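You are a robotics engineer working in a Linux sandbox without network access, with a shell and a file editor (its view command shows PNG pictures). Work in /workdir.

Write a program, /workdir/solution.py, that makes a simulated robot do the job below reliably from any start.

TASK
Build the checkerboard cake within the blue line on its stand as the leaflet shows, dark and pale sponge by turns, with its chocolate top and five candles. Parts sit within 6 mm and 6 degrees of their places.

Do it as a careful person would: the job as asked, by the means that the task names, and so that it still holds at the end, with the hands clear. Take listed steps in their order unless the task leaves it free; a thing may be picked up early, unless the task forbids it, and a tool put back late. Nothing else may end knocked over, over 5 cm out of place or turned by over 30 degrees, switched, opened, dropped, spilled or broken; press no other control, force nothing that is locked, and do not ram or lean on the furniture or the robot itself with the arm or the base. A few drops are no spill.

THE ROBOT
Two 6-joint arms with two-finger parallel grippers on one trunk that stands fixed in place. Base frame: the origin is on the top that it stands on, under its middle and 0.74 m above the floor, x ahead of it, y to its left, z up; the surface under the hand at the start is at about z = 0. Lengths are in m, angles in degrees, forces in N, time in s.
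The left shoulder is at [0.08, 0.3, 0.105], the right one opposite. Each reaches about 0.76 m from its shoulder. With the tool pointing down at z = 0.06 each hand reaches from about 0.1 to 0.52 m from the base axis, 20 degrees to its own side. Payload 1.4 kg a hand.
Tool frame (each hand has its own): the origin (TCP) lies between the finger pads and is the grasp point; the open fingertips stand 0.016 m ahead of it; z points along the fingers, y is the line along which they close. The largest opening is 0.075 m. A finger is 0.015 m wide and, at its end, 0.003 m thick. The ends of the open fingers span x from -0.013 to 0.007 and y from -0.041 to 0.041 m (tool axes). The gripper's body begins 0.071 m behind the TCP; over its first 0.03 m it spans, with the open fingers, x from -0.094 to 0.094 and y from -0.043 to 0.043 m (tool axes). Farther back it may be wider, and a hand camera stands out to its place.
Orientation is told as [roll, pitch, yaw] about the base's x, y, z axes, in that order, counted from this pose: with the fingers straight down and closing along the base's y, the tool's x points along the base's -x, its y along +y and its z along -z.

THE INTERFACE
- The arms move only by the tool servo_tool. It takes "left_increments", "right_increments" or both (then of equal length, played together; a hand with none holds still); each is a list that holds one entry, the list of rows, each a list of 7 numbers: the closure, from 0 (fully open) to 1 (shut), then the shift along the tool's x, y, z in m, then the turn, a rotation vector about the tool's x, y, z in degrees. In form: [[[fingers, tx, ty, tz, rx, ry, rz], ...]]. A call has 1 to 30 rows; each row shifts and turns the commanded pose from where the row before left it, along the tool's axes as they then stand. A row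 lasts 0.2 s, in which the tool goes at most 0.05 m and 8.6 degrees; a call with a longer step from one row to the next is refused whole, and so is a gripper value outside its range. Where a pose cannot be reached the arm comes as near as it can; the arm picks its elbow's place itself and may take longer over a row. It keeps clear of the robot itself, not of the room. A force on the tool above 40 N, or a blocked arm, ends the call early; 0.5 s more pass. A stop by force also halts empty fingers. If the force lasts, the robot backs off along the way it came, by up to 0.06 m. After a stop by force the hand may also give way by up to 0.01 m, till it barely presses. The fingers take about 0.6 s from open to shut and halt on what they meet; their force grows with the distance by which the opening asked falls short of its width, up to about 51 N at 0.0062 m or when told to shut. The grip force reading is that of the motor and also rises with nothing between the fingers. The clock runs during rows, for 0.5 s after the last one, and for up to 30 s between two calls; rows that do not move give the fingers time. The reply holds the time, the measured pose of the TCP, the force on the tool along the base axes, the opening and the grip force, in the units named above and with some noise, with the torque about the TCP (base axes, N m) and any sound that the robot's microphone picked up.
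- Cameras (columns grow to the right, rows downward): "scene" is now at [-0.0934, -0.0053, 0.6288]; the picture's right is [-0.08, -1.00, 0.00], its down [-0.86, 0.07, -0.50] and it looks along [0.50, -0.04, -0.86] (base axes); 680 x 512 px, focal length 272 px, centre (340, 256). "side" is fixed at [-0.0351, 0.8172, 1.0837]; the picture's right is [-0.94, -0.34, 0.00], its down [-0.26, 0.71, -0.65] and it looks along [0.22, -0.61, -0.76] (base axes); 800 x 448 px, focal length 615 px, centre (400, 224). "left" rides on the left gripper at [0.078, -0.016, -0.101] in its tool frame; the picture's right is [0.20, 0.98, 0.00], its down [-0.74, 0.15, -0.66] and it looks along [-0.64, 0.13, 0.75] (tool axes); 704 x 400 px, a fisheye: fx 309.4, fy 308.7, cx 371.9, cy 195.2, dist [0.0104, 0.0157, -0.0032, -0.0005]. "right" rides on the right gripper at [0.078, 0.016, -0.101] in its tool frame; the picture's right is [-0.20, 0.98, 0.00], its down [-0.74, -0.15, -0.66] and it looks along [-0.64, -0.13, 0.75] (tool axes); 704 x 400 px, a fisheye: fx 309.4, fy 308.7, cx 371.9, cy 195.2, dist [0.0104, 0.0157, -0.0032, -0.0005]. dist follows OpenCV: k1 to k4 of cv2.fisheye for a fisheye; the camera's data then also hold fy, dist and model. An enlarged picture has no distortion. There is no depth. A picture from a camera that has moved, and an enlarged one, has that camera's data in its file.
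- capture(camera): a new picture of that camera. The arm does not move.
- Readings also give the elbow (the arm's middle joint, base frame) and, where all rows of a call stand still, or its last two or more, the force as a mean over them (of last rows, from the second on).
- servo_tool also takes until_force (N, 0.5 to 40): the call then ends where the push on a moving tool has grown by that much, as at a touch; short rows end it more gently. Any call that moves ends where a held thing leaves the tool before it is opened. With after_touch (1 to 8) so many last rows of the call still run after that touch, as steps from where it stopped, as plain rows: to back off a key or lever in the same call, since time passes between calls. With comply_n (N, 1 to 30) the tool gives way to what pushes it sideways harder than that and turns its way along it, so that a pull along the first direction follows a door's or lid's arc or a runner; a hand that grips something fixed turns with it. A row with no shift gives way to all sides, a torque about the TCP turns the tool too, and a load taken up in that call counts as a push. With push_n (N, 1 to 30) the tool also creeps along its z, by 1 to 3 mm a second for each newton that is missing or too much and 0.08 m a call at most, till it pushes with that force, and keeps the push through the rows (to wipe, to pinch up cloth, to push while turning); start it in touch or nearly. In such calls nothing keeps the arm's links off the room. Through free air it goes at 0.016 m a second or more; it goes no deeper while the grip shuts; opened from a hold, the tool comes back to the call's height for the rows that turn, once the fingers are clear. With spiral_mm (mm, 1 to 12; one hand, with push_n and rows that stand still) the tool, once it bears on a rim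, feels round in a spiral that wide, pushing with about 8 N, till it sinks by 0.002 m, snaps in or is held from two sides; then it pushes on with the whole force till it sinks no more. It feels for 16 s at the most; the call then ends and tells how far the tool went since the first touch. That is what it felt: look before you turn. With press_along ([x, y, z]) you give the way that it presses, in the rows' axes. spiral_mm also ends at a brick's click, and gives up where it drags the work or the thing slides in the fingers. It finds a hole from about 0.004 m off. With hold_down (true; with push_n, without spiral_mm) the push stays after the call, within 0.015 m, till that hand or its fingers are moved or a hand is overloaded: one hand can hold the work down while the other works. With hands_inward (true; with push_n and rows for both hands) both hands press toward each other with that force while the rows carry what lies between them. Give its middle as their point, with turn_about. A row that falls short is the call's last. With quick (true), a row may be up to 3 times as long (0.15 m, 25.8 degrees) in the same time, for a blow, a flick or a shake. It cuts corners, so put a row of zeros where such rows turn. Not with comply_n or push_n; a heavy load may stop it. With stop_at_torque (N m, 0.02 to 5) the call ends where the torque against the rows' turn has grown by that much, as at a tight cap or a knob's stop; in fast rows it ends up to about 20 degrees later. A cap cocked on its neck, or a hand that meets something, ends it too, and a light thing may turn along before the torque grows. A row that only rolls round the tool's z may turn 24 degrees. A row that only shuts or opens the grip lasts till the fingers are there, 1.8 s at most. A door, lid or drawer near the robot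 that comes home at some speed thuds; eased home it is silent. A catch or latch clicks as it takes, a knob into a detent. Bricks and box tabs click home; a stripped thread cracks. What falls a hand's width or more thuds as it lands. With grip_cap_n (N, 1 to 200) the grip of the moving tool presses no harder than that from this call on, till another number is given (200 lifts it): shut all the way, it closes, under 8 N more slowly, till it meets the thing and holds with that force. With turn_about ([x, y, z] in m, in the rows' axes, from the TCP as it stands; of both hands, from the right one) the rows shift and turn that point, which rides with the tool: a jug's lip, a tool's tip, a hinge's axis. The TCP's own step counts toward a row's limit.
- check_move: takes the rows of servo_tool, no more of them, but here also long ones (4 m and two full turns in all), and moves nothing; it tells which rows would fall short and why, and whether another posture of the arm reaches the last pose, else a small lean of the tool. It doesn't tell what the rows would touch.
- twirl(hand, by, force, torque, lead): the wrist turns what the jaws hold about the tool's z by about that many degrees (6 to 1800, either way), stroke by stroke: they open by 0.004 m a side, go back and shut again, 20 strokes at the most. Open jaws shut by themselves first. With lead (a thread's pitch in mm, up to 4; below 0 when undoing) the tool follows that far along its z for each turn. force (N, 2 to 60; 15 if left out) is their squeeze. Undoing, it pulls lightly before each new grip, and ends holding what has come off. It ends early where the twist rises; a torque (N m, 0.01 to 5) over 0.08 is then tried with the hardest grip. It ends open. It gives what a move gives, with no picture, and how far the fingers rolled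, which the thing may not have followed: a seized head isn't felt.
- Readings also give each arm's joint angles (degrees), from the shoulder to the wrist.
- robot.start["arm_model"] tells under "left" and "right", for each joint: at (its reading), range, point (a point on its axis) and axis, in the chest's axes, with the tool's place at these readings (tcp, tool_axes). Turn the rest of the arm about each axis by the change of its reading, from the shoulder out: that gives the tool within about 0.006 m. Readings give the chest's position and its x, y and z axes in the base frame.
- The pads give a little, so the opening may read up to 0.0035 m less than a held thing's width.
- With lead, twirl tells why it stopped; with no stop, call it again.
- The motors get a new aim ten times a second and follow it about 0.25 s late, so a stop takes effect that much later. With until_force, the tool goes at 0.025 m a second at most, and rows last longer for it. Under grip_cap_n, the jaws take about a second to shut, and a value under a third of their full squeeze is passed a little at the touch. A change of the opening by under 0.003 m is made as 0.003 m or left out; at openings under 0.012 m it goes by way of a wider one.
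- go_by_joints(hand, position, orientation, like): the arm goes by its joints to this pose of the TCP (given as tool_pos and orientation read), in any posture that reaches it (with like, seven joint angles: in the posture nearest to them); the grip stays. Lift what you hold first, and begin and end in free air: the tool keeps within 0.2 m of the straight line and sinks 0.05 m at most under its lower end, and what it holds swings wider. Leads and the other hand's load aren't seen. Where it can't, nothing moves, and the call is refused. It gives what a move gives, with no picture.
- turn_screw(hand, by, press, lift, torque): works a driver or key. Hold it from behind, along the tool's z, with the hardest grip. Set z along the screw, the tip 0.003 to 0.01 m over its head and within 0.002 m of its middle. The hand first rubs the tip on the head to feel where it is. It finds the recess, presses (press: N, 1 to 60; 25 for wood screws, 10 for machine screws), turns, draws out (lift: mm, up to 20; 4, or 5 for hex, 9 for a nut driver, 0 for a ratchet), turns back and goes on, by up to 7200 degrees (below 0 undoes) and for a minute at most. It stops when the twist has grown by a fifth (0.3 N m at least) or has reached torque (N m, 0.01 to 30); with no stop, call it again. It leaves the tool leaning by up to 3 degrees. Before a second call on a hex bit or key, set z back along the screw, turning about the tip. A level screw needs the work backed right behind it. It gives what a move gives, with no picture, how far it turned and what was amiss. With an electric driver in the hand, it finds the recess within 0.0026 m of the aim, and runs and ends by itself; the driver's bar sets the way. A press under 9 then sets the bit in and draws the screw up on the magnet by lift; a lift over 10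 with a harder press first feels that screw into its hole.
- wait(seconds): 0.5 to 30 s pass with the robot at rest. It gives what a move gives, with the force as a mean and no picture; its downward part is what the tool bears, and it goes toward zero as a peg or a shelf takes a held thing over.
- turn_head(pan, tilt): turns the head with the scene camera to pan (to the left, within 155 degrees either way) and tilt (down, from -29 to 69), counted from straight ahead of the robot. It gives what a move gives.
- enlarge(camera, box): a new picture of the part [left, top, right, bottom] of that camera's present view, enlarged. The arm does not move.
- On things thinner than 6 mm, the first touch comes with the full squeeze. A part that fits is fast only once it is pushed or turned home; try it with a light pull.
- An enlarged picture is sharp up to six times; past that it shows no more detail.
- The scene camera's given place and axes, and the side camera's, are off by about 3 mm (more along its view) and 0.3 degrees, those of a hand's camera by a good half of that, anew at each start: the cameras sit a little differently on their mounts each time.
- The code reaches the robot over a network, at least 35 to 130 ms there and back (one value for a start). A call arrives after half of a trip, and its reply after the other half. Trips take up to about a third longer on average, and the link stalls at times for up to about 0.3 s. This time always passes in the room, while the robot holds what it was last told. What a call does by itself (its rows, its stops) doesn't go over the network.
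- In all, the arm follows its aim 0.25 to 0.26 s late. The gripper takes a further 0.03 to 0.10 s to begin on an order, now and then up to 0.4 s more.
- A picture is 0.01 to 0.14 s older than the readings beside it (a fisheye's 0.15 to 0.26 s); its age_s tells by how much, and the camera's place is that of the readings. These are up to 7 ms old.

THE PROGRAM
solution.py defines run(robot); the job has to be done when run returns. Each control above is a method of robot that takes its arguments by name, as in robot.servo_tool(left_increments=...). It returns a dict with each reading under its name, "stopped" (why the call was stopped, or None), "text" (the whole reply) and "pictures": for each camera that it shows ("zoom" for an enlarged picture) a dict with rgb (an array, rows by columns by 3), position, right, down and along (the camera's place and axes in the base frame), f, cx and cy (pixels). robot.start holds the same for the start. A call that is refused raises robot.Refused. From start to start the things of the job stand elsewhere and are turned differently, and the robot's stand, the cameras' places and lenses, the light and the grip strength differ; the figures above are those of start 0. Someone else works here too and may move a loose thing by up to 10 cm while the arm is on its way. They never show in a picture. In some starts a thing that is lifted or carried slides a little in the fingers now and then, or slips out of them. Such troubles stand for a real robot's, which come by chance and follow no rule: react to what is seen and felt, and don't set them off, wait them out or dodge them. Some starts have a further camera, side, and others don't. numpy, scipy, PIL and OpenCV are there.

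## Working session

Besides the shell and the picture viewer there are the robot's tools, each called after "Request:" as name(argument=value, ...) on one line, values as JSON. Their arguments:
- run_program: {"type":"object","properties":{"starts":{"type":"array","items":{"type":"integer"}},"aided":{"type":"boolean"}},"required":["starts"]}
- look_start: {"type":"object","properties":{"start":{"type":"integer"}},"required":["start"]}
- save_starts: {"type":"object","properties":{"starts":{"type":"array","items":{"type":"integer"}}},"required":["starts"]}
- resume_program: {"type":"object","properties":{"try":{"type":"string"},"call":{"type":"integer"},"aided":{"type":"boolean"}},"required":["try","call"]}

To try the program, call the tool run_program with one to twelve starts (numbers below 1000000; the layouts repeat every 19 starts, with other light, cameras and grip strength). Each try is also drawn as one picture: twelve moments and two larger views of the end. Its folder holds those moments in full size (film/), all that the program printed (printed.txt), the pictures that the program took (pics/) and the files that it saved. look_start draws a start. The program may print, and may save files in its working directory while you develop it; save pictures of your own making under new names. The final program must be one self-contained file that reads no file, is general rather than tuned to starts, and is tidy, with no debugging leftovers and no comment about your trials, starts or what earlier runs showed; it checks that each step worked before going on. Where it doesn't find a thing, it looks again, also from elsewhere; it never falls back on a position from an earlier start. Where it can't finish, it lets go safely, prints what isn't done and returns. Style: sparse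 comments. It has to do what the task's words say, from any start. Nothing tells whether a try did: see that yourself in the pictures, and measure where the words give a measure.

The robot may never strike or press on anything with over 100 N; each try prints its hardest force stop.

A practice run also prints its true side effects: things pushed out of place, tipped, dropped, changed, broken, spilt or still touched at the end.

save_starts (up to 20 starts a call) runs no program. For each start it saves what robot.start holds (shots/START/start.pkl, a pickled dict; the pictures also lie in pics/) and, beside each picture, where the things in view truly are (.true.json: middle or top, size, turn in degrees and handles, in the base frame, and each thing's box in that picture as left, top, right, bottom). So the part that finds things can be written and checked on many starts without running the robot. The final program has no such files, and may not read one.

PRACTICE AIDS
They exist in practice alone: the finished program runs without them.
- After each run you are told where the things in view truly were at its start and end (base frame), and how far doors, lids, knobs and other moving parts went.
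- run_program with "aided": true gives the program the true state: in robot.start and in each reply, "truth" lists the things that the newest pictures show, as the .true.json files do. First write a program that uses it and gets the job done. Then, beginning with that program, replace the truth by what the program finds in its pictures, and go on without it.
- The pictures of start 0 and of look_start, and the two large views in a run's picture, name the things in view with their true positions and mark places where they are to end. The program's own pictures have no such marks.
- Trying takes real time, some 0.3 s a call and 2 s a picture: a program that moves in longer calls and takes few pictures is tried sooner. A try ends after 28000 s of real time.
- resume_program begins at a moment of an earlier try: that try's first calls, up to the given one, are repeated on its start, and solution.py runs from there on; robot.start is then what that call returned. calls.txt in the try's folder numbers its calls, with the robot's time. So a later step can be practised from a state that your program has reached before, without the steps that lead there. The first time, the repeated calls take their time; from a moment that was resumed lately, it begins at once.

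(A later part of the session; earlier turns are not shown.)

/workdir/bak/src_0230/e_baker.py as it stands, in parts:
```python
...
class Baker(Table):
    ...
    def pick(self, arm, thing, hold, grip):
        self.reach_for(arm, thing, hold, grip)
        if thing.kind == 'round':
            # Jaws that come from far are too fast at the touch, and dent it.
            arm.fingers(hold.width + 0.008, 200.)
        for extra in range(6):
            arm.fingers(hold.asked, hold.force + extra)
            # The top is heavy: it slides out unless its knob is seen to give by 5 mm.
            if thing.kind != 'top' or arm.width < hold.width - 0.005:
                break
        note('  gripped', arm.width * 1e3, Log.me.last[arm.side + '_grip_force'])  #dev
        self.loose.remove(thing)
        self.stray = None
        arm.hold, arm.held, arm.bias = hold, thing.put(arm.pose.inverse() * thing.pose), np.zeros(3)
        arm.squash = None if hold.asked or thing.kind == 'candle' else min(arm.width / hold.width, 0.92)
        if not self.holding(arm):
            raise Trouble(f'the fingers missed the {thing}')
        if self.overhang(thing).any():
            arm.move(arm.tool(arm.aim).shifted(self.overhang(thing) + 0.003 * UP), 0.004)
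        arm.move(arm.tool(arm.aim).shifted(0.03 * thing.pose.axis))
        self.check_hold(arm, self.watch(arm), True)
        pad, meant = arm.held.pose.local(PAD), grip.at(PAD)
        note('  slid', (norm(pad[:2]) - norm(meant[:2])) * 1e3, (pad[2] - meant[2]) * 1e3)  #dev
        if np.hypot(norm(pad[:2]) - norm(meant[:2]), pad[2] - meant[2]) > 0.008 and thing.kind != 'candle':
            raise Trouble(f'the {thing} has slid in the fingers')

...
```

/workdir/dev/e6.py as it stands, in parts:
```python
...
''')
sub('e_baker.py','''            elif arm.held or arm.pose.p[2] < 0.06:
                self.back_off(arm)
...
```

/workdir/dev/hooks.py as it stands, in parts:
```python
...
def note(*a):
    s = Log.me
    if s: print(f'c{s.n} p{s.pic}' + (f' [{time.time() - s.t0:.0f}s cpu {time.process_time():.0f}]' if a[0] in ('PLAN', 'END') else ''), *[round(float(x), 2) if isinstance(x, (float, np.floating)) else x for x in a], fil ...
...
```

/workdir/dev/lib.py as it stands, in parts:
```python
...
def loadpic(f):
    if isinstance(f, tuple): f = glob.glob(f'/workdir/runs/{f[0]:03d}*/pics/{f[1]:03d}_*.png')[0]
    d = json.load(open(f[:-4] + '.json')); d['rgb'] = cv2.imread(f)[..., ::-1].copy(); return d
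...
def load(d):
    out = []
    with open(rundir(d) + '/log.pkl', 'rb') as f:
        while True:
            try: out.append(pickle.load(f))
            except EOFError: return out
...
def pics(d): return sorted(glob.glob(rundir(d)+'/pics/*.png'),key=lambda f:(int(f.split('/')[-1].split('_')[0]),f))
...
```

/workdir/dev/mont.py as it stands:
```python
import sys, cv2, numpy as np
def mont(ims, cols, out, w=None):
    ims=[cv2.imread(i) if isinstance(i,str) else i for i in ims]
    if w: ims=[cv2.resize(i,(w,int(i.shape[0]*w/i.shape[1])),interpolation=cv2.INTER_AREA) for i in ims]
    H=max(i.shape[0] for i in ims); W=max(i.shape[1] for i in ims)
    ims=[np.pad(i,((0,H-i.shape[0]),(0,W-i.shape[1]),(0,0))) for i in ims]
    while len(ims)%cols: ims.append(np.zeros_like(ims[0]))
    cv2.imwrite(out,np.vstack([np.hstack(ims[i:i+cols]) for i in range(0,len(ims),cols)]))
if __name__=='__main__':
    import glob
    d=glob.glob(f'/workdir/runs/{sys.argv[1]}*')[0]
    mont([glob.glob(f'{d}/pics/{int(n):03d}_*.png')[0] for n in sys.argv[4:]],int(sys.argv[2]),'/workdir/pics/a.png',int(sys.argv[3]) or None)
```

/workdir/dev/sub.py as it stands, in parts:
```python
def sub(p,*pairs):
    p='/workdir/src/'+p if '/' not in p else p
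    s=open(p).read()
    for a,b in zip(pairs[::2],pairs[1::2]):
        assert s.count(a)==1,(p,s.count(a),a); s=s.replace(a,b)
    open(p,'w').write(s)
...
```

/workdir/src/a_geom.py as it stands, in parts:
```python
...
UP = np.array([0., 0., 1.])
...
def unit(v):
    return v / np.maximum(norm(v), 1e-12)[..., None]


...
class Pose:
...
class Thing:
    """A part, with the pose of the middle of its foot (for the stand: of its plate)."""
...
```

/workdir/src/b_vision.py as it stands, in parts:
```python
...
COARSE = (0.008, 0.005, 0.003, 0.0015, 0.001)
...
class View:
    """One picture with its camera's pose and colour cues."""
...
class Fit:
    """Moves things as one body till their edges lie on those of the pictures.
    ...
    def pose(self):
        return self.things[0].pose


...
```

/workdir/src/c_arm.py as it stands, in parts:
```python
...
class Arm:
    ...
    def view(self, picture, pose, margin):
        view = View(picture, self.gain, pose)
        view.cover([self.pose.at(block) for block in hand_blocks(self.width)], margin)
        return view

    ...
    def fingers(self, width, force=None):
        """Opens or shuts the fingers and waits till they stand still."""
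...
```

```bash
cd /workdir/dev; cat > t96.py <<'E'
from lib import *
from multiprocessing import Pool
np.set_printoptions(precision=1)
def un(t): return Thing(t[0],t[1],Pose(t[2],t[3]))
def mkview(run,v,P):
    f=P[v[0]-1]; view=View(loadpic(f),v[1],Pose(v[2],v[3]))
    view.free=np.frombuffer(zlib.decompress(v[4]),np.uint8).reshape(view.free.shape).copy()
    return view
def one(d):
    run=d.split('/')[-1]; out=[]
    try: L=load(run)
    except Exception: return out
    P=pics(run); jaws=None; w=None; F=None; clock=0; tg=None; tr=None; wmin=99; done=False
    for n,name,kw,r in L:
        if 'clock' in r: clock=r['clock']
        if name=='servo_tool' and kw.get('grip_cap_n')==9.:
            side='left' if 'left_increments' in kw else 'right'
            if tg is None or tr is not None: tg=clock; tr=None; wmin=99; Fm=0; done=False
        if tg is not None and tr is None and name=='servo_tool':
            wd=r[side+'_width']*1e3; wmin=min(wmin,wd); Fm=max(Fm,r[side+'_grip_force'])
            if wd>24 and wmin<24: tr=clock
            else: wl=wd; Fl=r[side+'_grip_force']
        if name=='note:fit' and kw['things'][0][0]=='large':
            if kw['jaws'] is not None: jaws=Pose(*kw['jaws'])
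            elif np.ndim(kw['shift']) and abs(kw['shift'][2]-0.0006)<1e-9 and jaws and tr and not done:
                done=True
                views=[mkview(run,v,P) for v in kw['views']]; t=un(kw['things'][0]); oth=[un(o) for o in kw['others']]
                f0=Fit(views,[t],oth,kw['shift'],kw['tilt'])
                y=unit(jaws.R[:,1]*[1,1,0]); J=Pose(f0.pose.p,np.c_[np.cross(y,UP),y,UP])
                f=Fit(views,f0.things,oth,np.array([.004,.004,.002]),3.,COARSE,J,1.0)
                out.append(f'{run} c{n} {side[0]} {t.tone:4} z{t.pose.p[2]*1e3:.0f} q {f0.quality:.2f}->{f.quality:.2f} squash {f.squash:.3f} +-{f.spread[6]:.3f} wmin {wmin:.1f} wlast {wl:.1f} Fmax {Fm} Flast {Fl} held {tr-tg:.0f}s since {clock-tr:.0f}s')
    return out
if __name__=='__main__':
    D=sorted(sum((glob.glob(f'/workdir/runs/{k}*') for k in sys.argv[1:]),[]))
    with Pool(4) as p:
        for o in p.map(one,D):
            for l in o: print(l)
E
nproc; time python3 t96.py 043 050 2>&1 | tail -90
```

```text
2
043_start59 c66 r dark z55 q 0.96->0.96 squash 1.007 +-0.005 wmin 20.0 wlast 20.0 Fmax 8.0 Flast 5.2 held 39s since 4s
043_start59 c162 r pale z81 q 0.89->0.91 squash 0.995 +-0.009 wmin 19.4 wlast 19.4 Fmax 7.9 Flast 7.2 held 36s since 4s
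043_start59 c261 r dark z107 q 0.88->0.87 squash 1.002 +-0.008 wmin 20.3 wlast 20.3 Fmax 6.8 Flast 5.5 held 31s since 4s
043_start60 c64 l dark z57 q 0.96->0.96 squash 1.001 +-0.006 wmin 20.0 wlast 20.0 Fmax 7.8 Flast 6.3 held 28s since 4s
043_start60 c166 l pale z83 q 0.81->0.80 squash 1.000 +-0.009 wmin 19.8 wlast 19.8 Fmax 7.1 Flast 6.1 held 29s since 4s
043_start60 c273 l dark z109 q 0.86->0.86 squash 1.004 +-0.010 wmin 19.5 wlast 19.5 Fmax 7.1 Flast 5.1 held 54s since 4s
043_start61 c67 l dark z55 q 0.98->0.98 squash 1.001 +-0.005 wmin 18.6 wlast 18.6 Fmax 7.1 Flast 5.8 held 39s since 4s
043_start61 c210 l pale z81 q 0.81->0.84 squash 1.007 +-0.009 wmin 18.6 wlast 18.6 Fmax 7.9 Flast 6.2 held 40s since 4s
043_start61 c326 l dark z106 q 0.82->0.83 squash 0.996 +-0.007 wmin 19.0 wlast 19.0 Fmax 9.4 Flast 5.2 held 51s since 4s
043_start62 c72 r dark z54 q 0.97->0.97 squash 1.006 +-0.006 wmin 19.8 wlast 19.8 Fmax 6.8 Flast 6.4 held 46s since 4s
043_start62 c172 r pale z80 q 0.91->0.91 squash 0.995 +-0.007 wmin 20.2 wlast 20.2 Fmax 6.3 Flast 4.9 held 45s since 4s
043_start62 c279 r dark z106 q 0.86->0.87 squash 0.988 +-0.008 wmin 19.8 wlast 19.8 Fmax 6.7 Flast 6.7 held 37s since 4s
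043_start63 c58 r dark z53 q 0.98->0.98 squash 1.002 +-0.005 wmin 20.5 wlast 20.5 Fmax 5.4 Flast 4.9 held 24s since 4s
043_start63 c152 r pale z80 q 0.76->0.79 squash 0.996 +-0.008 wmin 20.1 wlast 20.1 Fmax 7.9 Flast 6.3 held 31s since 4s
043_start63 c246 r dark z106 q 0.98->0.98 squash 1.001 +-0.008 wmin 20.5 wlast 20.5 Fmax 7.2 Flast 4.7 held 39s since 4s
043_start64 c63 r dark z54 q 0.98->0.97 squash 1.003 +-0.005 wmin 19.0 wlast 19.0 Fmax 6.6 Flast 5.2 held 35s since 4s
043_start64 c162 r pale z80 q 0.89->0.89 squash 1.003 +-0.008 wmin 20.2 wlast 20.2 Fmax 9.1 Flast 5.4 held 37s since 4s
043_start64 c304 r dark z106 q 0.78->0.80 squash 0.986 +-0.009 wmin 19.3 wlast 19.4 Fmax 9.8 Flast 6.5 held 46s since 4s
043_start65 c59 r dark z54 q 0.98->0.98 squash 1.004 +-0.005 wmin 19.6 wlast 19.9 Fmax 9.3 Flast 5.9 held 25s since 4s
043_start65 c155 r pale z80 q 0.78->0.77 squash 0.998 +-0.008 wmin 19.9 wlast 19.9 Fmax 6.8 Flast 4.9 held 36s since 4s
043_start65 c276 r dark z105 q 0.96->0.96 squash 1.004 +-0.008 wmin 19.6 wlast 19.6 Fmax 8.8 Flast 5.9 held 28s since 4s
043_start66 c66 r dark z54 q 0.97->0.97 squash 1.007 +-0.006 wmin 19.9 wlast 19.9 Fmax 7.2 Flast 6.3 held 38s since 4s
043_start66 c162 r pale z80 q 0.88->0.87 squash 0.994 +-0.008 wmin 20.1 wlast 20.1 Fmax 6.8 Flast 5.8 held 27s since 4s
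043_start66 c305 r dark z107 q 0.83->0.82 squash 0.997 +-0.008 wmin 19.9 wlast 20.0 Fmax 7.4 Flast 6.8 held 40s since 4s
043_start67 c69 l dark z56 q 0.96->0.96 squash 1.000 +-0.006 wmin 19.2 wlast 19.2 Fmax 7.0 Flast 4.7 held 46s since 4s
043_start67 c179 l pale z82 q 0.91->0.89 squash 1.006 +-0.009 wmin 18.2 wlast 18.2 Fmax 7.7 Flast 7.1 held 38s since 4s
043_start67 c287 l dark z109 q 0.92->0.91 squash 1.000 +-0.007 wmin 19.0 wlast 19.2 Fmax 5.3 Flast 4.9 held 40s since 4s
043_start68 c85 l dark z58 q 0.97->0.98 squash 0.986 +-0.006 wmin 18.2 wlast 18.2 Fmax 6.9 Flast 5.9 held 60s since 4s
043_start68 c211 l pale z84 q 0.88->0.87 squash 0.996 +-0.009 wmin 19.8 wlast 19.8 Fmax 6.7 Flast 6.1 held 33s since 4s
043_start68 c422 l dark z110 q 0.86->0.86 squash 0.997 +-0.006 wmin 19.0 wlast 19.0 Fmax 5.8 Flast 4.6 held 28s since 4s
043_start71 c75 r dark z54 q 0.97->0.97 squash 1.002 +-0.005 wmin 19.9 wlast 19.9 Fmax 7.3 Flast 5.7 held 57s since 4s
043_start71 c187 r pale z80 q 0.91->0.91 squash 0.997 +-0.008 wmin 20.1 wlast 20.1 Fmax 6.0 Flast 5.6 held 70s since 4s
043_start71 c283 r dark z107 q 0.98->0.97 squash 1.001 +-0.007 wmin 19.9 wlast 19.9 Fmax 7.5 Flast 5.8 held 40s since 4s
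043_start72 c81 r dark z54 q 0.97->0.97 squash 1.003 +-0.006 wmin 19.7 wlast 19.7 Fmax 10.4 Flast 6.8 held 54s since 4s
043_start72 c173 r pale z80 q 0.81->0.82 squash 0.998 +-0.008 wmin 20.0 wlast 20.2 Fmax 6.3 Flast 4.6 held 37s since 4s
043_start72 c260 r dark z106 q 0.97->0.97 squash 1.005 +-0.007 wmin 20.2 wlast 20.2 Fmax 6.2 Flast 5.4 held 31s since 4s
050_start121 c70 r dark z54 q 0.97->0.96 squash 1.005 +-0.006 wmin 20.0 wlast 20.0 Fmax 6.8 Flast 5.8 held 38s since 5s
050_start121 c180 r pale z81 q 0.87->0.87 squash 0.993 +-0.007 wmin 20.4 wlast 20.4 Fmax 5.9 Flast 4.9 held 52s since 5s
050_start121 c307 r dark z107 q 0.84->0.87 squash 0.988 +-0.009 wmin 19.0 wlast 19.1 Fmax 7.6 Flast 6.7 held 37s since 5s
050_start136 c78 l dark z56 q 0.96->0.97 squash 0.992 +-0.004 wmin 18.9 wlast 18.9 Fmax 7.0 Flast 5.9 held 52s since 5s
050_start136 c189 l pale z82 q 0.87->0.90 squash 0.994 +-0.007 wmin 20.1 wlast 23.1 Fmax 9.5 Flast 0.6 held 44s since 4s
050_start136 c296 l dark z108 q 0.81->0.81 squash 1.005 +-0.010 wmin 18.6 wlast 18.6 Fmax 6.6 Flast 5.7 held 29s since 5s
050_start137 c73 l dark z55 q 0.97->0.96 squash 1.003 +-0.005 wmin 18.5 wlast 18.5 Fmax 7.3 Flast 6.9 held 39s since 5s
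050_start137 c123 l dark z55 q 0.97->0.97 squash 1.003 +-0.005 wmin 19.0 wlast 19.0 Fmax 7.9 Flast 6.5 held 29s since 5s
050_start137 c241 l pale z81 q 0.86->0.88 squash 0.999 +-0.009 wmin 18.5 wlast 18.5 Fmax 7.6 Flast 6.3 held 34s since 5s
050_start137 c368 l dark z107 q 0.79->0.80 squash 0.999 +-0.006 wmin 19.0 wlast 19.0 Fmax 7.4 Flast 5.5 held 56s since 5s
050_start140 c66 r dark z54 q 0.96->0.96 squash 1.003 +-0.006 wmin 20.0 wlast 20.0 Fmax 9.4 Flast 5.8 held 35s since 5s
050_start140 c161 r pale z80 q 0.87->0.90 squash 0.996 +-0.008 wmin 20.0 wlast 20.0 Fmax 6.9 Flast 5.7 held 32s since 6s
050_start140 c291 r dark z106 q 0.86->0.86 squash 1.000 +-0.007 wmin 20.0 wlast 20.0 Fmax 6.9 Flast 5.8 held 31s since 5s
050_start141 c60 r dark z54 q 0.97->0.97 squash 1.001 +-0.005 wmin 19.9 wlast 19.9 Fmax 5.9 Flast 5.7 held 26s since 5s
050_start141 c148 r pale z80 q 0.72->0.88 squash 0.975 +-0.008 wmin 18.3 wlast 18.3 Fmax 7.1 Flast 6.4 held 29s since 5s
050_start141 c593 r dark z102 q 0.73->0.87 squash 1.005 +-0.007 wmin 19.3 wlast 19.3 Fmax 7.0 Flast 6.9 held 59s since 5s
050_start141 c657 r dark z102 q 0.74->0.88 squash 0.999 +-0.008 wmin 19.6 wlast 19.6 Fmax 6.5 Flast 5.9 held 55s since 5s
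050_start141 c702 r dark z103 q 0.86->0.91 squash 1.002 +-0.007 wmin 18.4 wlast 18.4 Fmax 7.8 Flast 6.5 held 26s since 5s
050_start142 c78 r dark z54 q 0.98->0.98 squash 1.008 +-0.006 wmin 20.2 wlast 20.2 Fmax 6.6 Flast 5.2 held 54s since 5s
050_start142 c165 r pale z80 q 0.82->0.80 squash 0.999 +-0.008 wmin 20.1 wlast 20.1 Fmax 7.9 Flast 5.8 held 28s since 5s
050_start142 c325 r dark z106 q 0.89->0.88 squash 1.006 +-0.008 wmin 20.1 wlast 20.1 Fmax 7.9 Flast 5.8 held 31s since 5s
050_start143 c56 l dark z56 q 0.97->0.97 squash 1.004 +-0.004 wmin 18.6 wlast 18.6 Fmax 6.6 Flast 6.0 held 28s since 6s
050_start143 c155 l pale z81 q 0.94->0.93 squash 1.000 +-0.009 wmin 18.8 wlast 18.8 Fmax 6.0 Flast 5.4 held 37s since 6s
050_start143 c283 l dark z108 q 0.85->0.84 squash 1.005 +-0.010 wmin 19.4 wlast 19.4 Fmax 7.0 Flast 5.1 held 39s since 6s
050_start144 c71 l dark z58 q 0.95->0.98 squash 0.979 +-0.006 wmin 17.6 wlast 17.6 Fmax 7.7 Flast 6.3 held 45s since 6s
050_start144 c303 l pale z84 q 0.77->0.77 squash 1.005 +-0.009 wmin 18.7 wlast 19.1 Fmax 6.2 Flast 5.1 held 34s since 6s
050_start144 c349 r pale z82 q 0.79->0.80 squash 0.996 +-0.008 wmin 20.2 wlast 20.2 Fmax 7.2 Flast 6.2 held 29s since 5s
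050_start144 c442 l dark z110 q 0.91->0.91 squash 0.999 +-0.006 wmin 19.1 wlast 19.1 Fmax 5.8 Flast 4.7 held 29s since 6s
050_start145 c68 l dark z57 q 0.94->0.95 squash 0.987 +-0.006 wmin 18.2 wlast 18.2 Fmax 7.5 Flast 6.0 held 40s since 6s
050_start145 c186 l pale z83 q 0.92->0.91 squash 1.002 +-0.010 wmin 20.2 wlast 20.2 Fmax 10.7 Flast 5.5 held 50s since 6s
050_start145 c346 l dark z110 q 0.85->0.85 squash 0.999 +-0.011 wmin 18.4 wlast 18.4 Fmax 10.0 Flast 6.7 held 28s since 6s
050_start146 c57 l dark z57 q 0.97->0.98 squash 0.992 +-0.004 wmin 18.2 wlast 18.5 Fmax 8.0 Flast 5.9 held 29s since 5s
050_start146 c176 l pale z83 q 0.92->0.93 squash 1.001 +-0.008 wmin 20.3 wlast 20.3 Fmax 9.6 Flast 5.9 held 37s since 5s
050_start146 c322 l dark z109 q 0.90->0.89 squash 1.002 +-0.009 wmin 19.0 wlast 19.0 Fmax 9.3 Flast 5.5 held 61s since 5s
050_start147 c60 r dark z55 q 0.97->0.97 squash 1.007 +-0.006 wmin 19.8 wlast 19.8 Fmax 7.6 Flast 5.8 held 25s since 5s
050_start147 c151 r pale z81 q 0.83->0.85 squash 0.995 +-0.008 wmin 20.2 wlast 20.2 Fmax 8.6 Flast 5.8 held 34s since 5s
050_start147 c238 r dark z107 q 0.95->0.95 squash 1.004 +-0.008 wmin 19.8 wlast 19.8 Fmax 7.3 Flast 6.0 held 33s since 6s
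050_start154 c79 r dark z54 q 0.97->0.97 squash 1.005 +-0.004 wmin 20.0 wlast 20.0 Fmax 6.5 Flast 5.7 held 31s since 5s
050_start154 c174 r pale z81 q 0.85->0.83 squash 0.997 +-0.007 wmin 20.0 wlast 20.0 Fmax 6.3 Flast 5.6 held 43s since 5s
050_start154 c259 r dark z107 q 0.85->0.84 squash 0.996 +-0.007 wmin 20.0 wlast 20.0 Fmax 6.6 Flast 5.8 held 30s since 5s
real	0m8.441s
user	0m15.421s
sys	0m0.646s
```

```bash
cd /workdir/dev; cat > t97.py <<'E'
from lib import *
for d in sorted(sum((glob.glob(f'/workdir/runs/{k}*') for k in sys.argv[1:]),[])):
    run=d.split('/')[-1]
    try: L=[e for e in load(run) if not e[1].startswith('note')]
    except Exception: continue
    cur=None
    for i,(n,name,kw,r) in enumerate(L):
        if name=='servo_tool' and kw.get('grip_cap_n')==9. and cur is None:
            side='left' if 'left_increments' in kw else 'right'
            cur=[f'{run} c{n} {side[0]} pre {L[i-1][3].get(side+"_width",0)*1e3:.1f} |']
        if cur is not None and name=='servo_tool':
            wd=r[side+'_width']*1e3
            if wd>22.5 and len(cur)>3: print(*cur); cur=None
            else: cur.append(f'{wd:.1f}/{r[side+"_grip_force"]}')
E
python3 t97.py 043_start6[1478] 050 | cut -c1-200
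```

```text
043_start61 c44 l pre 0.0 | 20.5/3.9 19.5/4.9 18.9/7.1 18.6/6.1 18.6/5.8 18.6/6.0 18.6/6.1 18.6/5.9 18.6/5.9 18.6/6.2 18.6/5.8 18.6/5.4 18.6/5.8
043_start61 c187 l pre 0.0 | 19.7/7.0 18.9/7.9 18.6/6.0 18.6/6.5 18.6/6.3 18.6/6.1 18.6/6.6 18.6/5.9 18.6/5.5 18.6/6.3 18.6/5.9 18.6/6.3 18.6/6.2
043_start61 c296 l pre 0.0 | 21.0/9.4 19.4/7.2 19.2/5.5 19.0/5.2 19.0/5.8 19.0/5.1 19.0/5.8 19.0/5.4 19.0/4.9 19.0/5.5 19.0/5.3 19.0/4.9 19.0/5.2 19.0/5.3 19.0/5.2 19.0/5.7 19.0/5.3 19.0/5.2
043_start64 c41 r pre 0.0 | 20.3/6.6 19.1/6.6 19.0/5.7 19.0/5.1 19.0/4.9 19.0/5.1 19.0/5.1 19.0/5.6 19.0/5.6 19.0/5.1 19.0/5.4 19.0/5.2
043_start64 c139 r pre 0.0 | 21.8/9.1 21.0/4.4 20.2/6.1 20.2/5.5 20.2/5.6 20.2/5.4 20.2/5.4 20.2/5.8 20.2/5.6 20.2/6.0 20.2/5.4 20.2/5.4
043_start64 c260 l pre 0.0 | 21.4/10.2 20.4/4.8 20.4/4.7 20.4/5.1 20.4/5.1
043_start64 c278 r pre 0.0 | 21.4/9.8 20.3/4.9 19.6/7.8 19.4/6.7 19.4/6.2 19.3/5.8 19.3/6.4 19.4/6.0 19.4/6.1 19.4/5.6 19.4/6.8 19.3/6.1 19.3/6.0 19.3/6.3 19.4/6.5
043_start67 c37 l pre 0.0 | 20.4/5.1 19.4/7.0 19.2/5.4 19.2/5.1 19.2/5.1 19.2/5.0 19.2/4.5 19.2/5.2 19.2/4.6 19.2/4.8 19.2/4.7 19.2/4.7 19.2/4.6 19.2/5.0 19.2/5.2 19.2/4.7
043_start67 c155 l pre 0.0 | 20.4/4.2 19.2/5.7 19.2/4.7 19.2/4.1 19.2/5.0 18.5/7.7 18.2/6.9 18.2/6.8 18.2/6.8 18.2/6.6 18.2/6.9 18.2/6.9 18.2/7.1
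043_start67 c264 l pre 0.0 | 19.2/5.3 19.2/4.6 19.2/4.0 19.2/5.0 19.2/4.4 19.2/4.8 19.2/4.1 19.0/4.9 19.0/4.7 19.2/4.5 19.0/4.7 19.2/5.0 19.2/4.9
043_start68 c41 l pre 0.0 | 20.6/5.2 19.3/5.4 19.2/4.7 19.2/4.4 18.4/6.9 18.2/6.3 18.2/6.2 18.2/6.1 18.2/6.3 18.2/5.8 18.2/6.6 18.2/6.1 18.2/6.3 18.2/6.4 18.2/6.2 18.2/6.2 18.2/6.5 18.2/6.7 18.2/6.7 1
043_start68 c190 l pre 0.0 | 21.0/5.9 19.9/6.6 19.8/6.0 19.9/6.7 19.8/6.2 19.8/6.1 19.9/6.2 19.9/6.4 19.8/6.2 19.8/6.5 19.8/6.1
043_start68 c404 l pre 0.0 | 20.2/4.6 19.2/5.8 19.0/4.7 19.0/4.2 19.1/4.5 19.0/4.9 19.1/4.4 19.0/4.3 19.0/4.6
050_start121 c41 r pre 0.0 | 21.2/5.5 20.3/6.8 20.2/5.3 20.2/5.8 20.0/5.1 20.0/5.3 20.2/5.3 20.2/5.4 20.0/5.7 20.0/5.8 20.2/5.6 20.0/5.8 20.0/5.8
050_start121 c147 r pre 0.0 | 21.7/5.1 20.5/5.9 20.4/5.3 20.4/5.4 20.4/4.9 20.4/4.8 20.4/5.1 20.4/4.6 20.4/4.6 20.4/4.7 20.4/4.8 20.4/4.9 20.4/5.3 20.4/4.8 20.4/4.9 20.4/5.2 20.4/4.9
050_start121 c265 l pre 0.0 | 20.9/4.9 20.0/7.2 19.9/5.7 19.9/6.8 19.9/5.4
050_start121 c284 r pre 0.0 | 21.2/4.2 20.2/6.9 19.2/7.6 19.1/6.4 19.1/6.5 19.0/6.5 19.0/6.6 19.1/6.8 19.1/6.8 19.1/7.0 19.1/6.5 19.1/6.7
050_start121 c469 r pre 33.0 | 31.9/4.9 30.9/6.1 30.9/6.8
050_start136 c44 l pre 0.0 | 21.0/4.6 19.8/4.6 18.9/7.0 18.9/6.3 18.9/6.0 18.9/5.9 18.9/5.7 18.9/5.1 18.9/6.4 18.9/6.2 18.9/6.0 18.9/5.4 18.9/6.0 18.9/5.8 18.9/5.3 18.9/6.0 18.9/5.9
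050_start136 c159 l pre 0.0 | 21.0/9.5 20.1/4.9 20.4/5.6 20.4/5.7 20.4/4.7 20.1/5.2 20.1/5.0 20.4/5.8 20.4/4.8 20.1/5.0 20.4/5.4 20.4/5.1 20.4/5.3 20.1/4.3
050_start136 c275 l pre 0.0 | 21.0/5.6 19.5/5.2 19.5/4.3 18.9/6.6 18.6/6.4 18.6/5.8 18.6/5.7 18.6/6.6 18.6/6.5 18.6/5.7
050_start137 c44 l pre 0.0 | 20.5/5.8 19.5/6.5 19.2/5.0 19.2/5.2 19.2/5.1 19.2/4.5 19.2/4.9 19.2/5.0 19.2/5.3 18.5/7.1 18.5/7.1 18.5/7.3 18.5/6.9
050_start137 c101 l pre 0.0 | 21.1/4.4 20.3/5.6 20.0/4.6 19.5/7.9 19.2/7.0 19.2/7.1 19.2/6.1 19.2/6.8 19.2/6.9 19.2/6.7 19.0/6.5
050_start137 c219 l pre 0.0 | 20.8/7.0 19.8/6.6 18.7/7.6 18.7/7.4 18.7/6.9 18.7/7.0 18.7/6.8 18.7/7.0 18.7/6.2 18.7/7.1 18.5/6.3
050_start137 c331 l pre 0.0 | 21.1/5.1 20.3/5.8 19.2/7.4 19.2/6.5 19.2/6.5 19.2/6.2 19.0/6.2 19.0/6.4 19.0/6.5 19.0/6.5 19.0/6.0 19.0/6.2 19.2/6.7 19.0/6.2 19.0/6.3 19.0/5.8 19.2/6.9 19.0/6.7 19.0/5.5
050_start140 c43 r pre 0.0 | 21.8/9.4 20.8/5.3 20.0/6.4 20.0/5.3 20.0/5.6 20.0/5.7 20.0/6.2 20.0/5.4 20.0/5.8 20.0/6.2 20.0/5.6 20.0/5.8
050_start140 c140 r pre 0.0 | 21.3/6.2 20.3/6.9 20.0/5.5 20.0/5.5 20.0/5.5 20.0/5.4 20.0/5.6 20.0/5.3 20.0/5.8 20.0/5.7
050_start140 c251 l pre 0.0 | 20.8/4.8 20.0/6.0 20.0/6.1 20.0/5.6 20.0/6.1
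050_start140 c270 r pre 0.0 | 21.1/5.9 20.3/6.9 20.0/5.9 20.0/6.0 20.0/5.7 20.0/6.3 20.0/6.6 20.0/5.7 20.0/5.7 20.0/5.8
050_start141 c41 r pre 0.0 | 21.0/4.6 20.1/5.9 19.9/5.3 19.9/5.1 19.9/4.6 19.9/5.0 19.9/5.2 19.9/5.3 19.9/5.7
050_start141 c128 r pre 0.0 | 21.6/5.2 20.6/5.9 20.3/5.0 18.4/7.1 18.4/6.8 18.4/6.5 18.4/6.9 18.3/6.7 18.3/6.4
050_start141 c530 l pre 0.0 | 21.5/4.3 20.4/5.3 19.6/7.6 19.5/6.6 19.5/6.9
050_start141 c549 r pre 0.0 | 21.1/4.5 20.3/5.0 20.1/4.4 20.1/5.6 20.1/5.2 20.1/4.7 20.3/4.8 20.3/5.1 20.3/4.5 20.3/5.0 19.3/6.7 19.3/6.7 19.3/7.0 19.3/6.6 19.3/6.8 19.3/6.0 19.3/6.4 19.3/6.7 19.3/6.9
050_start141 c618 r pre 0.0 | 20.7/5.3 19.6/5.9 19.6/5.9 19.6/5.9 19.6/6.3 19.6/5.9 19.6/5.8 19.6/5.7 19.6/6.0 19.6/6.3 19.6/5.6 19.6/6.0 19.6/6.2 19.6/6.0 19.6/6.1 19.6/5.7 19.6/6.3 19.6/6.5 19.6/5.9
050_start141 c681 r pre 0.0 | 20.4/4.6 19.3/5.2 19.3/4.5 19.3/4.6 18.6/7.6 18.6/7.5 18.6/7.8 18.4/6.7 18.6/7.1 18.4/6.5
050_start141 c779 r pre 33.3 | 32.3/5.9 0.0/0.0 39.0/0.1
050_start142 c42 r pre 0.0 | 20.6/6.6 20.4/5.6 20.2/4.5 20.2/4.6 20.2/5.1 20.2/4.5 20.2/4.6 20.2/5.0 20.2/5.1 20.2/5.0 20.2/5.8 20.2/5.0 20.2/5.1 20.2/5.3 20.2/4.5 20.2/5.1 20.2/5.3 20.2/5.0 20.2/5.2
050_start142 c146 r pre 0.0 | 21.3/5.5 20.6/7.9 20.1/6.1 20.1/5.7 20.1/5.5 20.1/5.7 20.1/6.1 20.1/6.1 20.1/5.8
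050_start142 c285 l pre 0.0 | 20.7/4.9 20.1/7.8 19.7/6.3 19.7/6.7 19.9/6.0
050_start142 c304 r pre 0.0 | 21.4/7.5 20.2/7.9 20.1/6.5 20.1/6.3 20.1/5.7 20.1/6.6 20.1/6.2 20.1/6.1 20.1/6.6 20.1/5.8
050_start143 c37 l pre 0.0 | 19.7/6.1 19.4/4.9 18.6/6.3 18.6/6.0 18.6/6.4 18.6/6.6 18.6/6.1 18.6/6.5 18.6/6.0
050_start143 c131 l pre 0.0 | 20.0/5.3 19.1/5.6 19.1/5.8 19.1/5.5 19.1/6.0 19.1/5.2 19.1/5.4 18.8/4.9 18.8/4.5 18.8/4.7 18.8/5.0 18.8/5.4
050_start143 c259 l pre 0.0 | 20.9/6.3 19.7/7.0 19.4/5.6 19.4/5.3 19.4/5.4 19.4/4.6 19.4/4.7 19.4/4.5 19.4/4.3 19.4/4.6 19.4/4.4 19.4/5.0 19.4/5.1
050_start144 c42 l pre 0.0 | 21.2/3.7 20.2/4.9 19.1/6.9 18.7/5.8 18.7/5.7 18.7/5.7 18.7/5.2 18.7/6.0 18.7/5.6 18.7/5.0 18.0/7.7 17.6/6.9 17.6/6.5 17.6/6.4 17.6/5.9 17.6/6.3
050_start144 c281 l pre 0.0 | 20.2/5.1 19.1/6.2 19.1/5.2 19.1/5.5 18.7/5.0 19.1/5.3 19.1/4.8 19.1/5.3 19.1/4.4 19.1/4.9 19.1/5.1
050_start144 c327 r pre 0.0 | 21.2/4.6 20.2/7.2 20.2/6.2 20.2/6.2 20.2/6.4 20.2/6.5 20.2/6.5 20.2/6.3 20.2/5.4 20.2/6.1 20.2/6.2
050_start144 c423 l pre 0.0 | 20.2/4.3 19.4/5.8 19.1/5.5 19.1/5.3 19.1/4.9 19.1/5.2 19.1/4.7 19.1/5.1 19.1/4.7
050_start145 c42 l pre 0.0 | 20.5/5.0 19.4/6.3 19.2/4.4 19.2/4.8 18.5/7.5 18.2/6.8 18.2/6.4 18.2/6.4 18.2/6.6 18.2/5.9 18.2/5.8 18.2/5.6 18.2/6.1 18.2/6.0
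050_start145 c153 l pre 0.0 | 21.0/10.7 20.2/5.2 20.2/5.2 20.2/5.4 20.2/5.1 20.2/5.5 20.2/5.3 20.2/5.9 20.2/5.8 20.2/5.2 20.2/5.8 20.2/5.5 20.2/6.1 20.2/5.6 20.2/5.1 20.2/5.5 20.2/5.5
050_start145 c326 l pre 0.0 | 20.4/10.0 19.4/4.1 18.6/7.0 18.5/6.2 18.4/6.7 18.5/6.7 18.5/6.0 18.5/6.6 18.4/6.7
050_start146 c37 l pre 0.0 | 20.8/4.8 19.5/5.2 19.2/4.7 18.7/8.0 18.5/6.0 18.2/5.1 18.2/5.8 18.5/6.1 18.2/6.3 18.5/5.9
050_start146 c152 l pre 0.0 | 21.1/9.6 20.3/5.3 20.3/5.7 20.3/5.3 20.3/5.2 20.3/5.0 20.3/5.1 20.3/5.3 20.3/5.1 20.3/5.3 20.3/5.0 20.3/5.6 20.3/5.9
050_start146 c287 l pre 0.0 | 20.8/9.3 20.0/5.2 19.0/6.4 19.0/5.8 19.0/5.9 19.0/5.6 19.0/6.0 19.0/5.6 19.0/5.8 19.0/5.7 19.0/5.5 19.0/6.1 19.0/5.6 19.0/5.5 19.0/5.4 19.0/5.9 19.0/5.5 19.0/5.3 19.0/6.0
050_start147 c41 r pre 0.0 | 21.1/5.4 20.5/7.6 20.2/6.7 19.8/5.9 20.2/6.0 20.2/5.9 19.8/5.8 20.2/6.3 19.8/5.8
050_start147 c129 r pre 0.0 | 20.8/8.6 20.2/5.2 20.2/4.9 20.2/5.1 20.2/5.4 20.2/5.3 20.2/5.0 20.2/5.3 20.2/4.8 20.2/5.4 20.2/5.8
050_start147 c216 r pre 0.0 | 21.1/5.4 20.2/7.3 20.2/6.1 20.2/5.6 20.2/5.7 20.2/5.7 19.8/6.2 20.2/6.1 19.8/5.8 20.2/5.9 19.8/6.0
050_start154 c57 r pre 0.0 | 20.9/5.5 20.2/6.5 20.0/5.2 20.0/5.5 20.0/5.1 20.0/5.6 20.0/5.5 20.0/5.6 20.0/5.0 20.0/4.9 20.0/5.7
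050_start154 c142 r pre 0.0 | 21.9/4.4 20.9/5.0 20.0/5.8 20.0/5.5 20.0/6.1 20.0/6.3 20.0/5.4 20.0/6.0 20.0/5.7 20.0/5.7 20.0/5.9 20.0/5.5 20.0/5.5 20.0/5.6
050_start154 c238 r pre 0.0 | 22.1/5.2 20.2/6.6 20.0/6.0 20.0/5.5 20.0/5.3 20.0/5.1 20.0/5.4 20.0/5.4 20.0/5.1 20.0/5.8
```

```bash
cd /workdir; cat build.py; ls dev/x_* ; cat dev/x_full.py dev/x_hide.py 2>/dev/null; cat dev/sub.py
```

```text
import glob, sys, re, os
parts = [open(f).read().strip('\n') for f in sorted(glob.glob('/workdir/src/[a-y]_*.py'))]
mode = sys.argv[1] if len(sys.argv) > 1 else 'final'
if mode == 'final':
    text = '\n\n\n'.join(parts + [open('/workdir/src/z_run.py').read().strip('\n')]) + '\n'
    text = ''.join(l for l in text.splitlines(True) if not l.rstrip().endswith('#dev'))
else:
    text = '\n\n\n'.join(parts + [open('/workdir/dev/hooks.py').read(), open(f'/workdir/dev/{mode}.py').read()])
    if len(sys.argv) > 2:
        import pickle, base64
        f = open(glob.glob(f'/workdir/runs/{sys.argv[2]}*/log.pkl')[0], 'rb'); states = []
        try:
            while True:
                e = pickle.load(f)
                if e[1] == 'note:state': states.append((e[0], e[2]['state']))
        except EOFError: pass
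        print([(n, len(s['cake']) - 1) for n, s in states])
        text += f'RESUME = {base64.b64encode(pickle.dumps(dict(states)[int(sys.argv[3])]))!r}\n'
text = text.replace('__MOST__', os.environ.get('MOST', '8')).replace('__UNTIL__', os.environ.get('UNTIL', '99'))
open('/workdir/solution.py', 'w').write(text)
compile(text, 'solution.py', 'exec'); print(mode, text.count('\n'), 'lines')
dev/x_candle.py
dev/x_carry.py
dev/x_dent.py
dev/x_full.py
dev/x_grip.py
dev/x_hide.py
dev/x_layer.py
dev/x_probe.py
dev/x_probe2.py
dev/x_reach.py
dev/x_short.py
dev/x_survey.py
dev/x_top.py
MOST, UNTIL = int('__MOST__'), int('__UNTIL__')
@guarded
def run(robot):
    robot = Log(robot)
    b = begin(robot); last = []
    for k in range(14):
        try:
            if k or not RESUME: b.take_stock()
            if b.done:
                print('finished', [round(float(b.offset(t)) * 1e3, 1) for t in b.cake[1:11]]); note('END'); return
            while not b.done:
                if len(b.cake) > UNTIL: print('until'); return
                freeze(b); b.add()
        except (Trouble, robot.Refused) as e:
            note('TROUBLE', e); print(len(b.cake) - 1, str(e)[:100])
            last.append((len(b.cake), str(e)))
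            if last[-5:] == [last[-1]] * 5 or len(last) >= MOST: break
    print('gave up')
_scan = Table.scan
def scan(self, view, centre):
    out = _scan(self, view, centre)
    if view.dist is None and abs(self.stand.pose.p[1] + 0.23) < 0.012:
        out = [(s, t) for s, t in out if str(t) not in ('pale round', 'pale large ring')]
    return out
Table.scan = scan
MOST, UNTIL = int('__MOST__'), int('__UNTIL__')
@guarded
def run(robot):
    robot = Log(robot)
    b = begin(robot); last = []
    for k in range(14):
        try:
            if k or not RESUME: b.take_stock()
            if b.done:
                print('finished', [round(float(b.offset(t)) * 1e3, 1) for t in b.cake[1:11]]); note('END'); return
            while not b.done:
                if len(b.cake) > UNTIL: print('until'); return
                freeze(b); b.add()
        except (Trouble, robot.Refused) as e:
            note('TROUBLE', e); print(len(b.cake) - 1, str(e)[:100])
            last.append((len(b.cake), str(e)))
            if last[-5:] == [last[-1]] * 5 or len(last) >= MOST: break
    print('gave up')
def sub(p,*pairs):
    p='/workdir/src/'+p if '/' not in p else p
    s=open(p).read()
    for a,b in zip(pairs[::2],pairs[1::2]):
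        assert s.count(a)==1,(p,s.count(a),a); s=s.replace(a,b)
    open(p,'w').write(s)
def between(p,a,b,new):
    p='/workdir/src/'+p
    s=open(p).read(); i=s.index(a); j=s.index(b,i+1) if b else len(s)
    open(p,'w').write(s[:i]+new+s[j:])
```

```bash
cd /workdir; for r in runs/045* runs/050*; do echo -n "$(basename $r): "; sed -E 's/ +/ /g; s/\[ /[/g; s/ \]/]/g' $r/notes.txt | awk '/PLAN/{k=($0~/large ring/)} k&&/ seat /{ if (match($0,/\[[^]]*\]/)) printf "%s q%s ", substr($0,RSTART,RLENGTH), $4 } k&&/TROUBLE/{printf "T "}'; echo; done | cut -c1-330
```

```text
045_start103: [0.6 -1.4 -0.1] q0.98 [-0. -0.4 -1.] q0.85 [-1.1 -0.1 0.4] q0.84 
045_start112: [0.1 -0.7 0.1] q0.98 [1.9 -1.6 0.5] q0.93 [-0. -1. 0.6] q0.89 
045_start113: [0.7 -1.4 0.5] q0.97 [1.8 0.7 0.6] q0.79 [-1.4 -1.8 -0.1] q0.87 
045_start114: [0.2 1. -0.1] q0.97 [-0.6 1.3 0.3] q0.72 [-0.7 -1.7 0.4] q0.77 
045_start115: [0.2 -0.6 0.2] q0.98 T [0.4 -0.9 0.] q0.0 [0.5 -0. 0.6] q0.85 [0.6 -0.3 0.2] q0.93 
045_start116: [0.8 -0.9 -0.2] q0.97 [-0. -1.2 0.3] q0.87 [-1.1 0.1 0.2] q0.95 
045_start117: [1.1 0.7 0.3] q0.96 [0.3 1.1 0.7] q0.77 [0.8 -1.2 -1.] q0.87 
045_start118: [-1.1 -1.4 0.5] q0.99 [0.2 0.8 0.8] q0.85 [-1.3 -0.7 0.7] q0.92 
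045_start119: [0.4 -0.2 0.2] q0.97 [0.9 -1.3 0.1] q0.9 [0.6 -0.2 0.4] q0.87 
045_start120: [-1.3 -1.6 -0.] q0.96 [-2.4 1. 0.7] q0.78 [1. -0.3 0.1] q0.87 
045_start121: [-0.5 -0.2 -0.1] q0.98 [-0.9 -0.2 0.2] q0.73 [3.7 -5.8 -1.4] q0.9 T [2. -5.6 -0.5] q0.59 [2. -6.2 -1.4] q0.88 T [0.6 -6.2 -0.5] q0.53 [2.9 -4.3 -1.1] q0.86 T 
045_start122: [-0. -1.1 0.1] q0.97 [1.6 -1.2 -1.2] q0.84 [-0.3 -0.2 0.9] q0.94 
050_start121: [1. -0.2 -0.1] q0.97 [1. -0.3 0.] q0.87 [3. -1.6 -2.4] q0.84 T [0.7 -1.4 -0.4] q0.63 
050_start136: [-0.3 -0.4 -0.9] q0.96 [1.7 -1.3 1.] q0.87 T [1.2 -1.4 1.] q0.92 [-1.3 -0.3 1.] q0.81 
050_start137: [-2. -1.4 0.2] q0.97 T [-2.9 -1. 1.1] q0.96 [-1.6 -1. 0.] q0.97 T [0.3 -0.7 0.] q0.0 [-0.3 -0.4 0.8] q0.86 [-1.3 -0.7 0.8] q0.79 
050_start140: [1.3 0. -0.3] q0.96 [0.2 0.2 0.4] q0.87 [0.7 -0.2 0.4] q0.86 
050_start141: [1.3 -0.1 0.2] q0.97 [1.3 -1.1 -2.] q0.72 T [0.5 -1.7 -0.7] q0.64 [2.7 3.5 2.1] q0.73 T [-0.2 2.6 1.1] q0.81 [6.4 -2. 2.7] q0.74 T [3.6 -1. 1.4] q0.84 [-1.2 0.4 2.4] q0.86 
050_start142: [-0.3 -0.2 0.2] q0.98 [-1.3 -0.6 0.5] q0.82 [-0.1 -0.3 0.7] q0.89 
050_start143: [-1.8 -0.2 0.5] q0.97 [0.4 -1.2 0.7] q0.94 [-1.8 -1. 0.6] q0.85 
050_start144: [0.3 -1. -1.6] q0.95 [1. 2.1 0.2] q0.77 T [1.6 1.6 -1.] q0.92 [0.2 -0.7 -1.] q0.79 [0.4 0.1 0.3] q0.91 
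050_start145: [0.8 -1.4 -0.6] q0.94 [1.4 0.6 0.8] q0.92 [-1. -0.7 0.3] q0.85 
050_start146: [0.4 -0.2 -0.7] q0.97 [-0.2 -0.3 0.8] q0.92 [-0.9 -0.9 0.5] q0.9 
050_start147: [1.1 0.2 -0.2] q0.97 [-1.8 -0.7 0.3] q0.83 [-0.7 0.5 -0.2] q0.95 
050_start154: [-0. -0.4 0.1] q0.97 [-0.7 1.4 0.2] q0.85 [0.7 0.1 -0.] q0.85 
```

```bash
cd /workdir/dev; cat > /tmp/ed60.py <<'E'
from sub import *
sub('e_baker.py', """                break
        note('  gripped'""", """                break
        if thing.kind == 'large':
            # Left at the closing force, the jaws creep on and make the ring oval for good.
            arm.fingers(hold.asked, hold.force - 2)
        note('  gripped'""")
E
PYTHONPATH=/workdir/dev:$PYTHONPATH python3 /tmp/ed60.py; cd /workdir; UNTIL=1 MOST=3 python3 build.py x_full
```

```text
x_full 1683 lines
```

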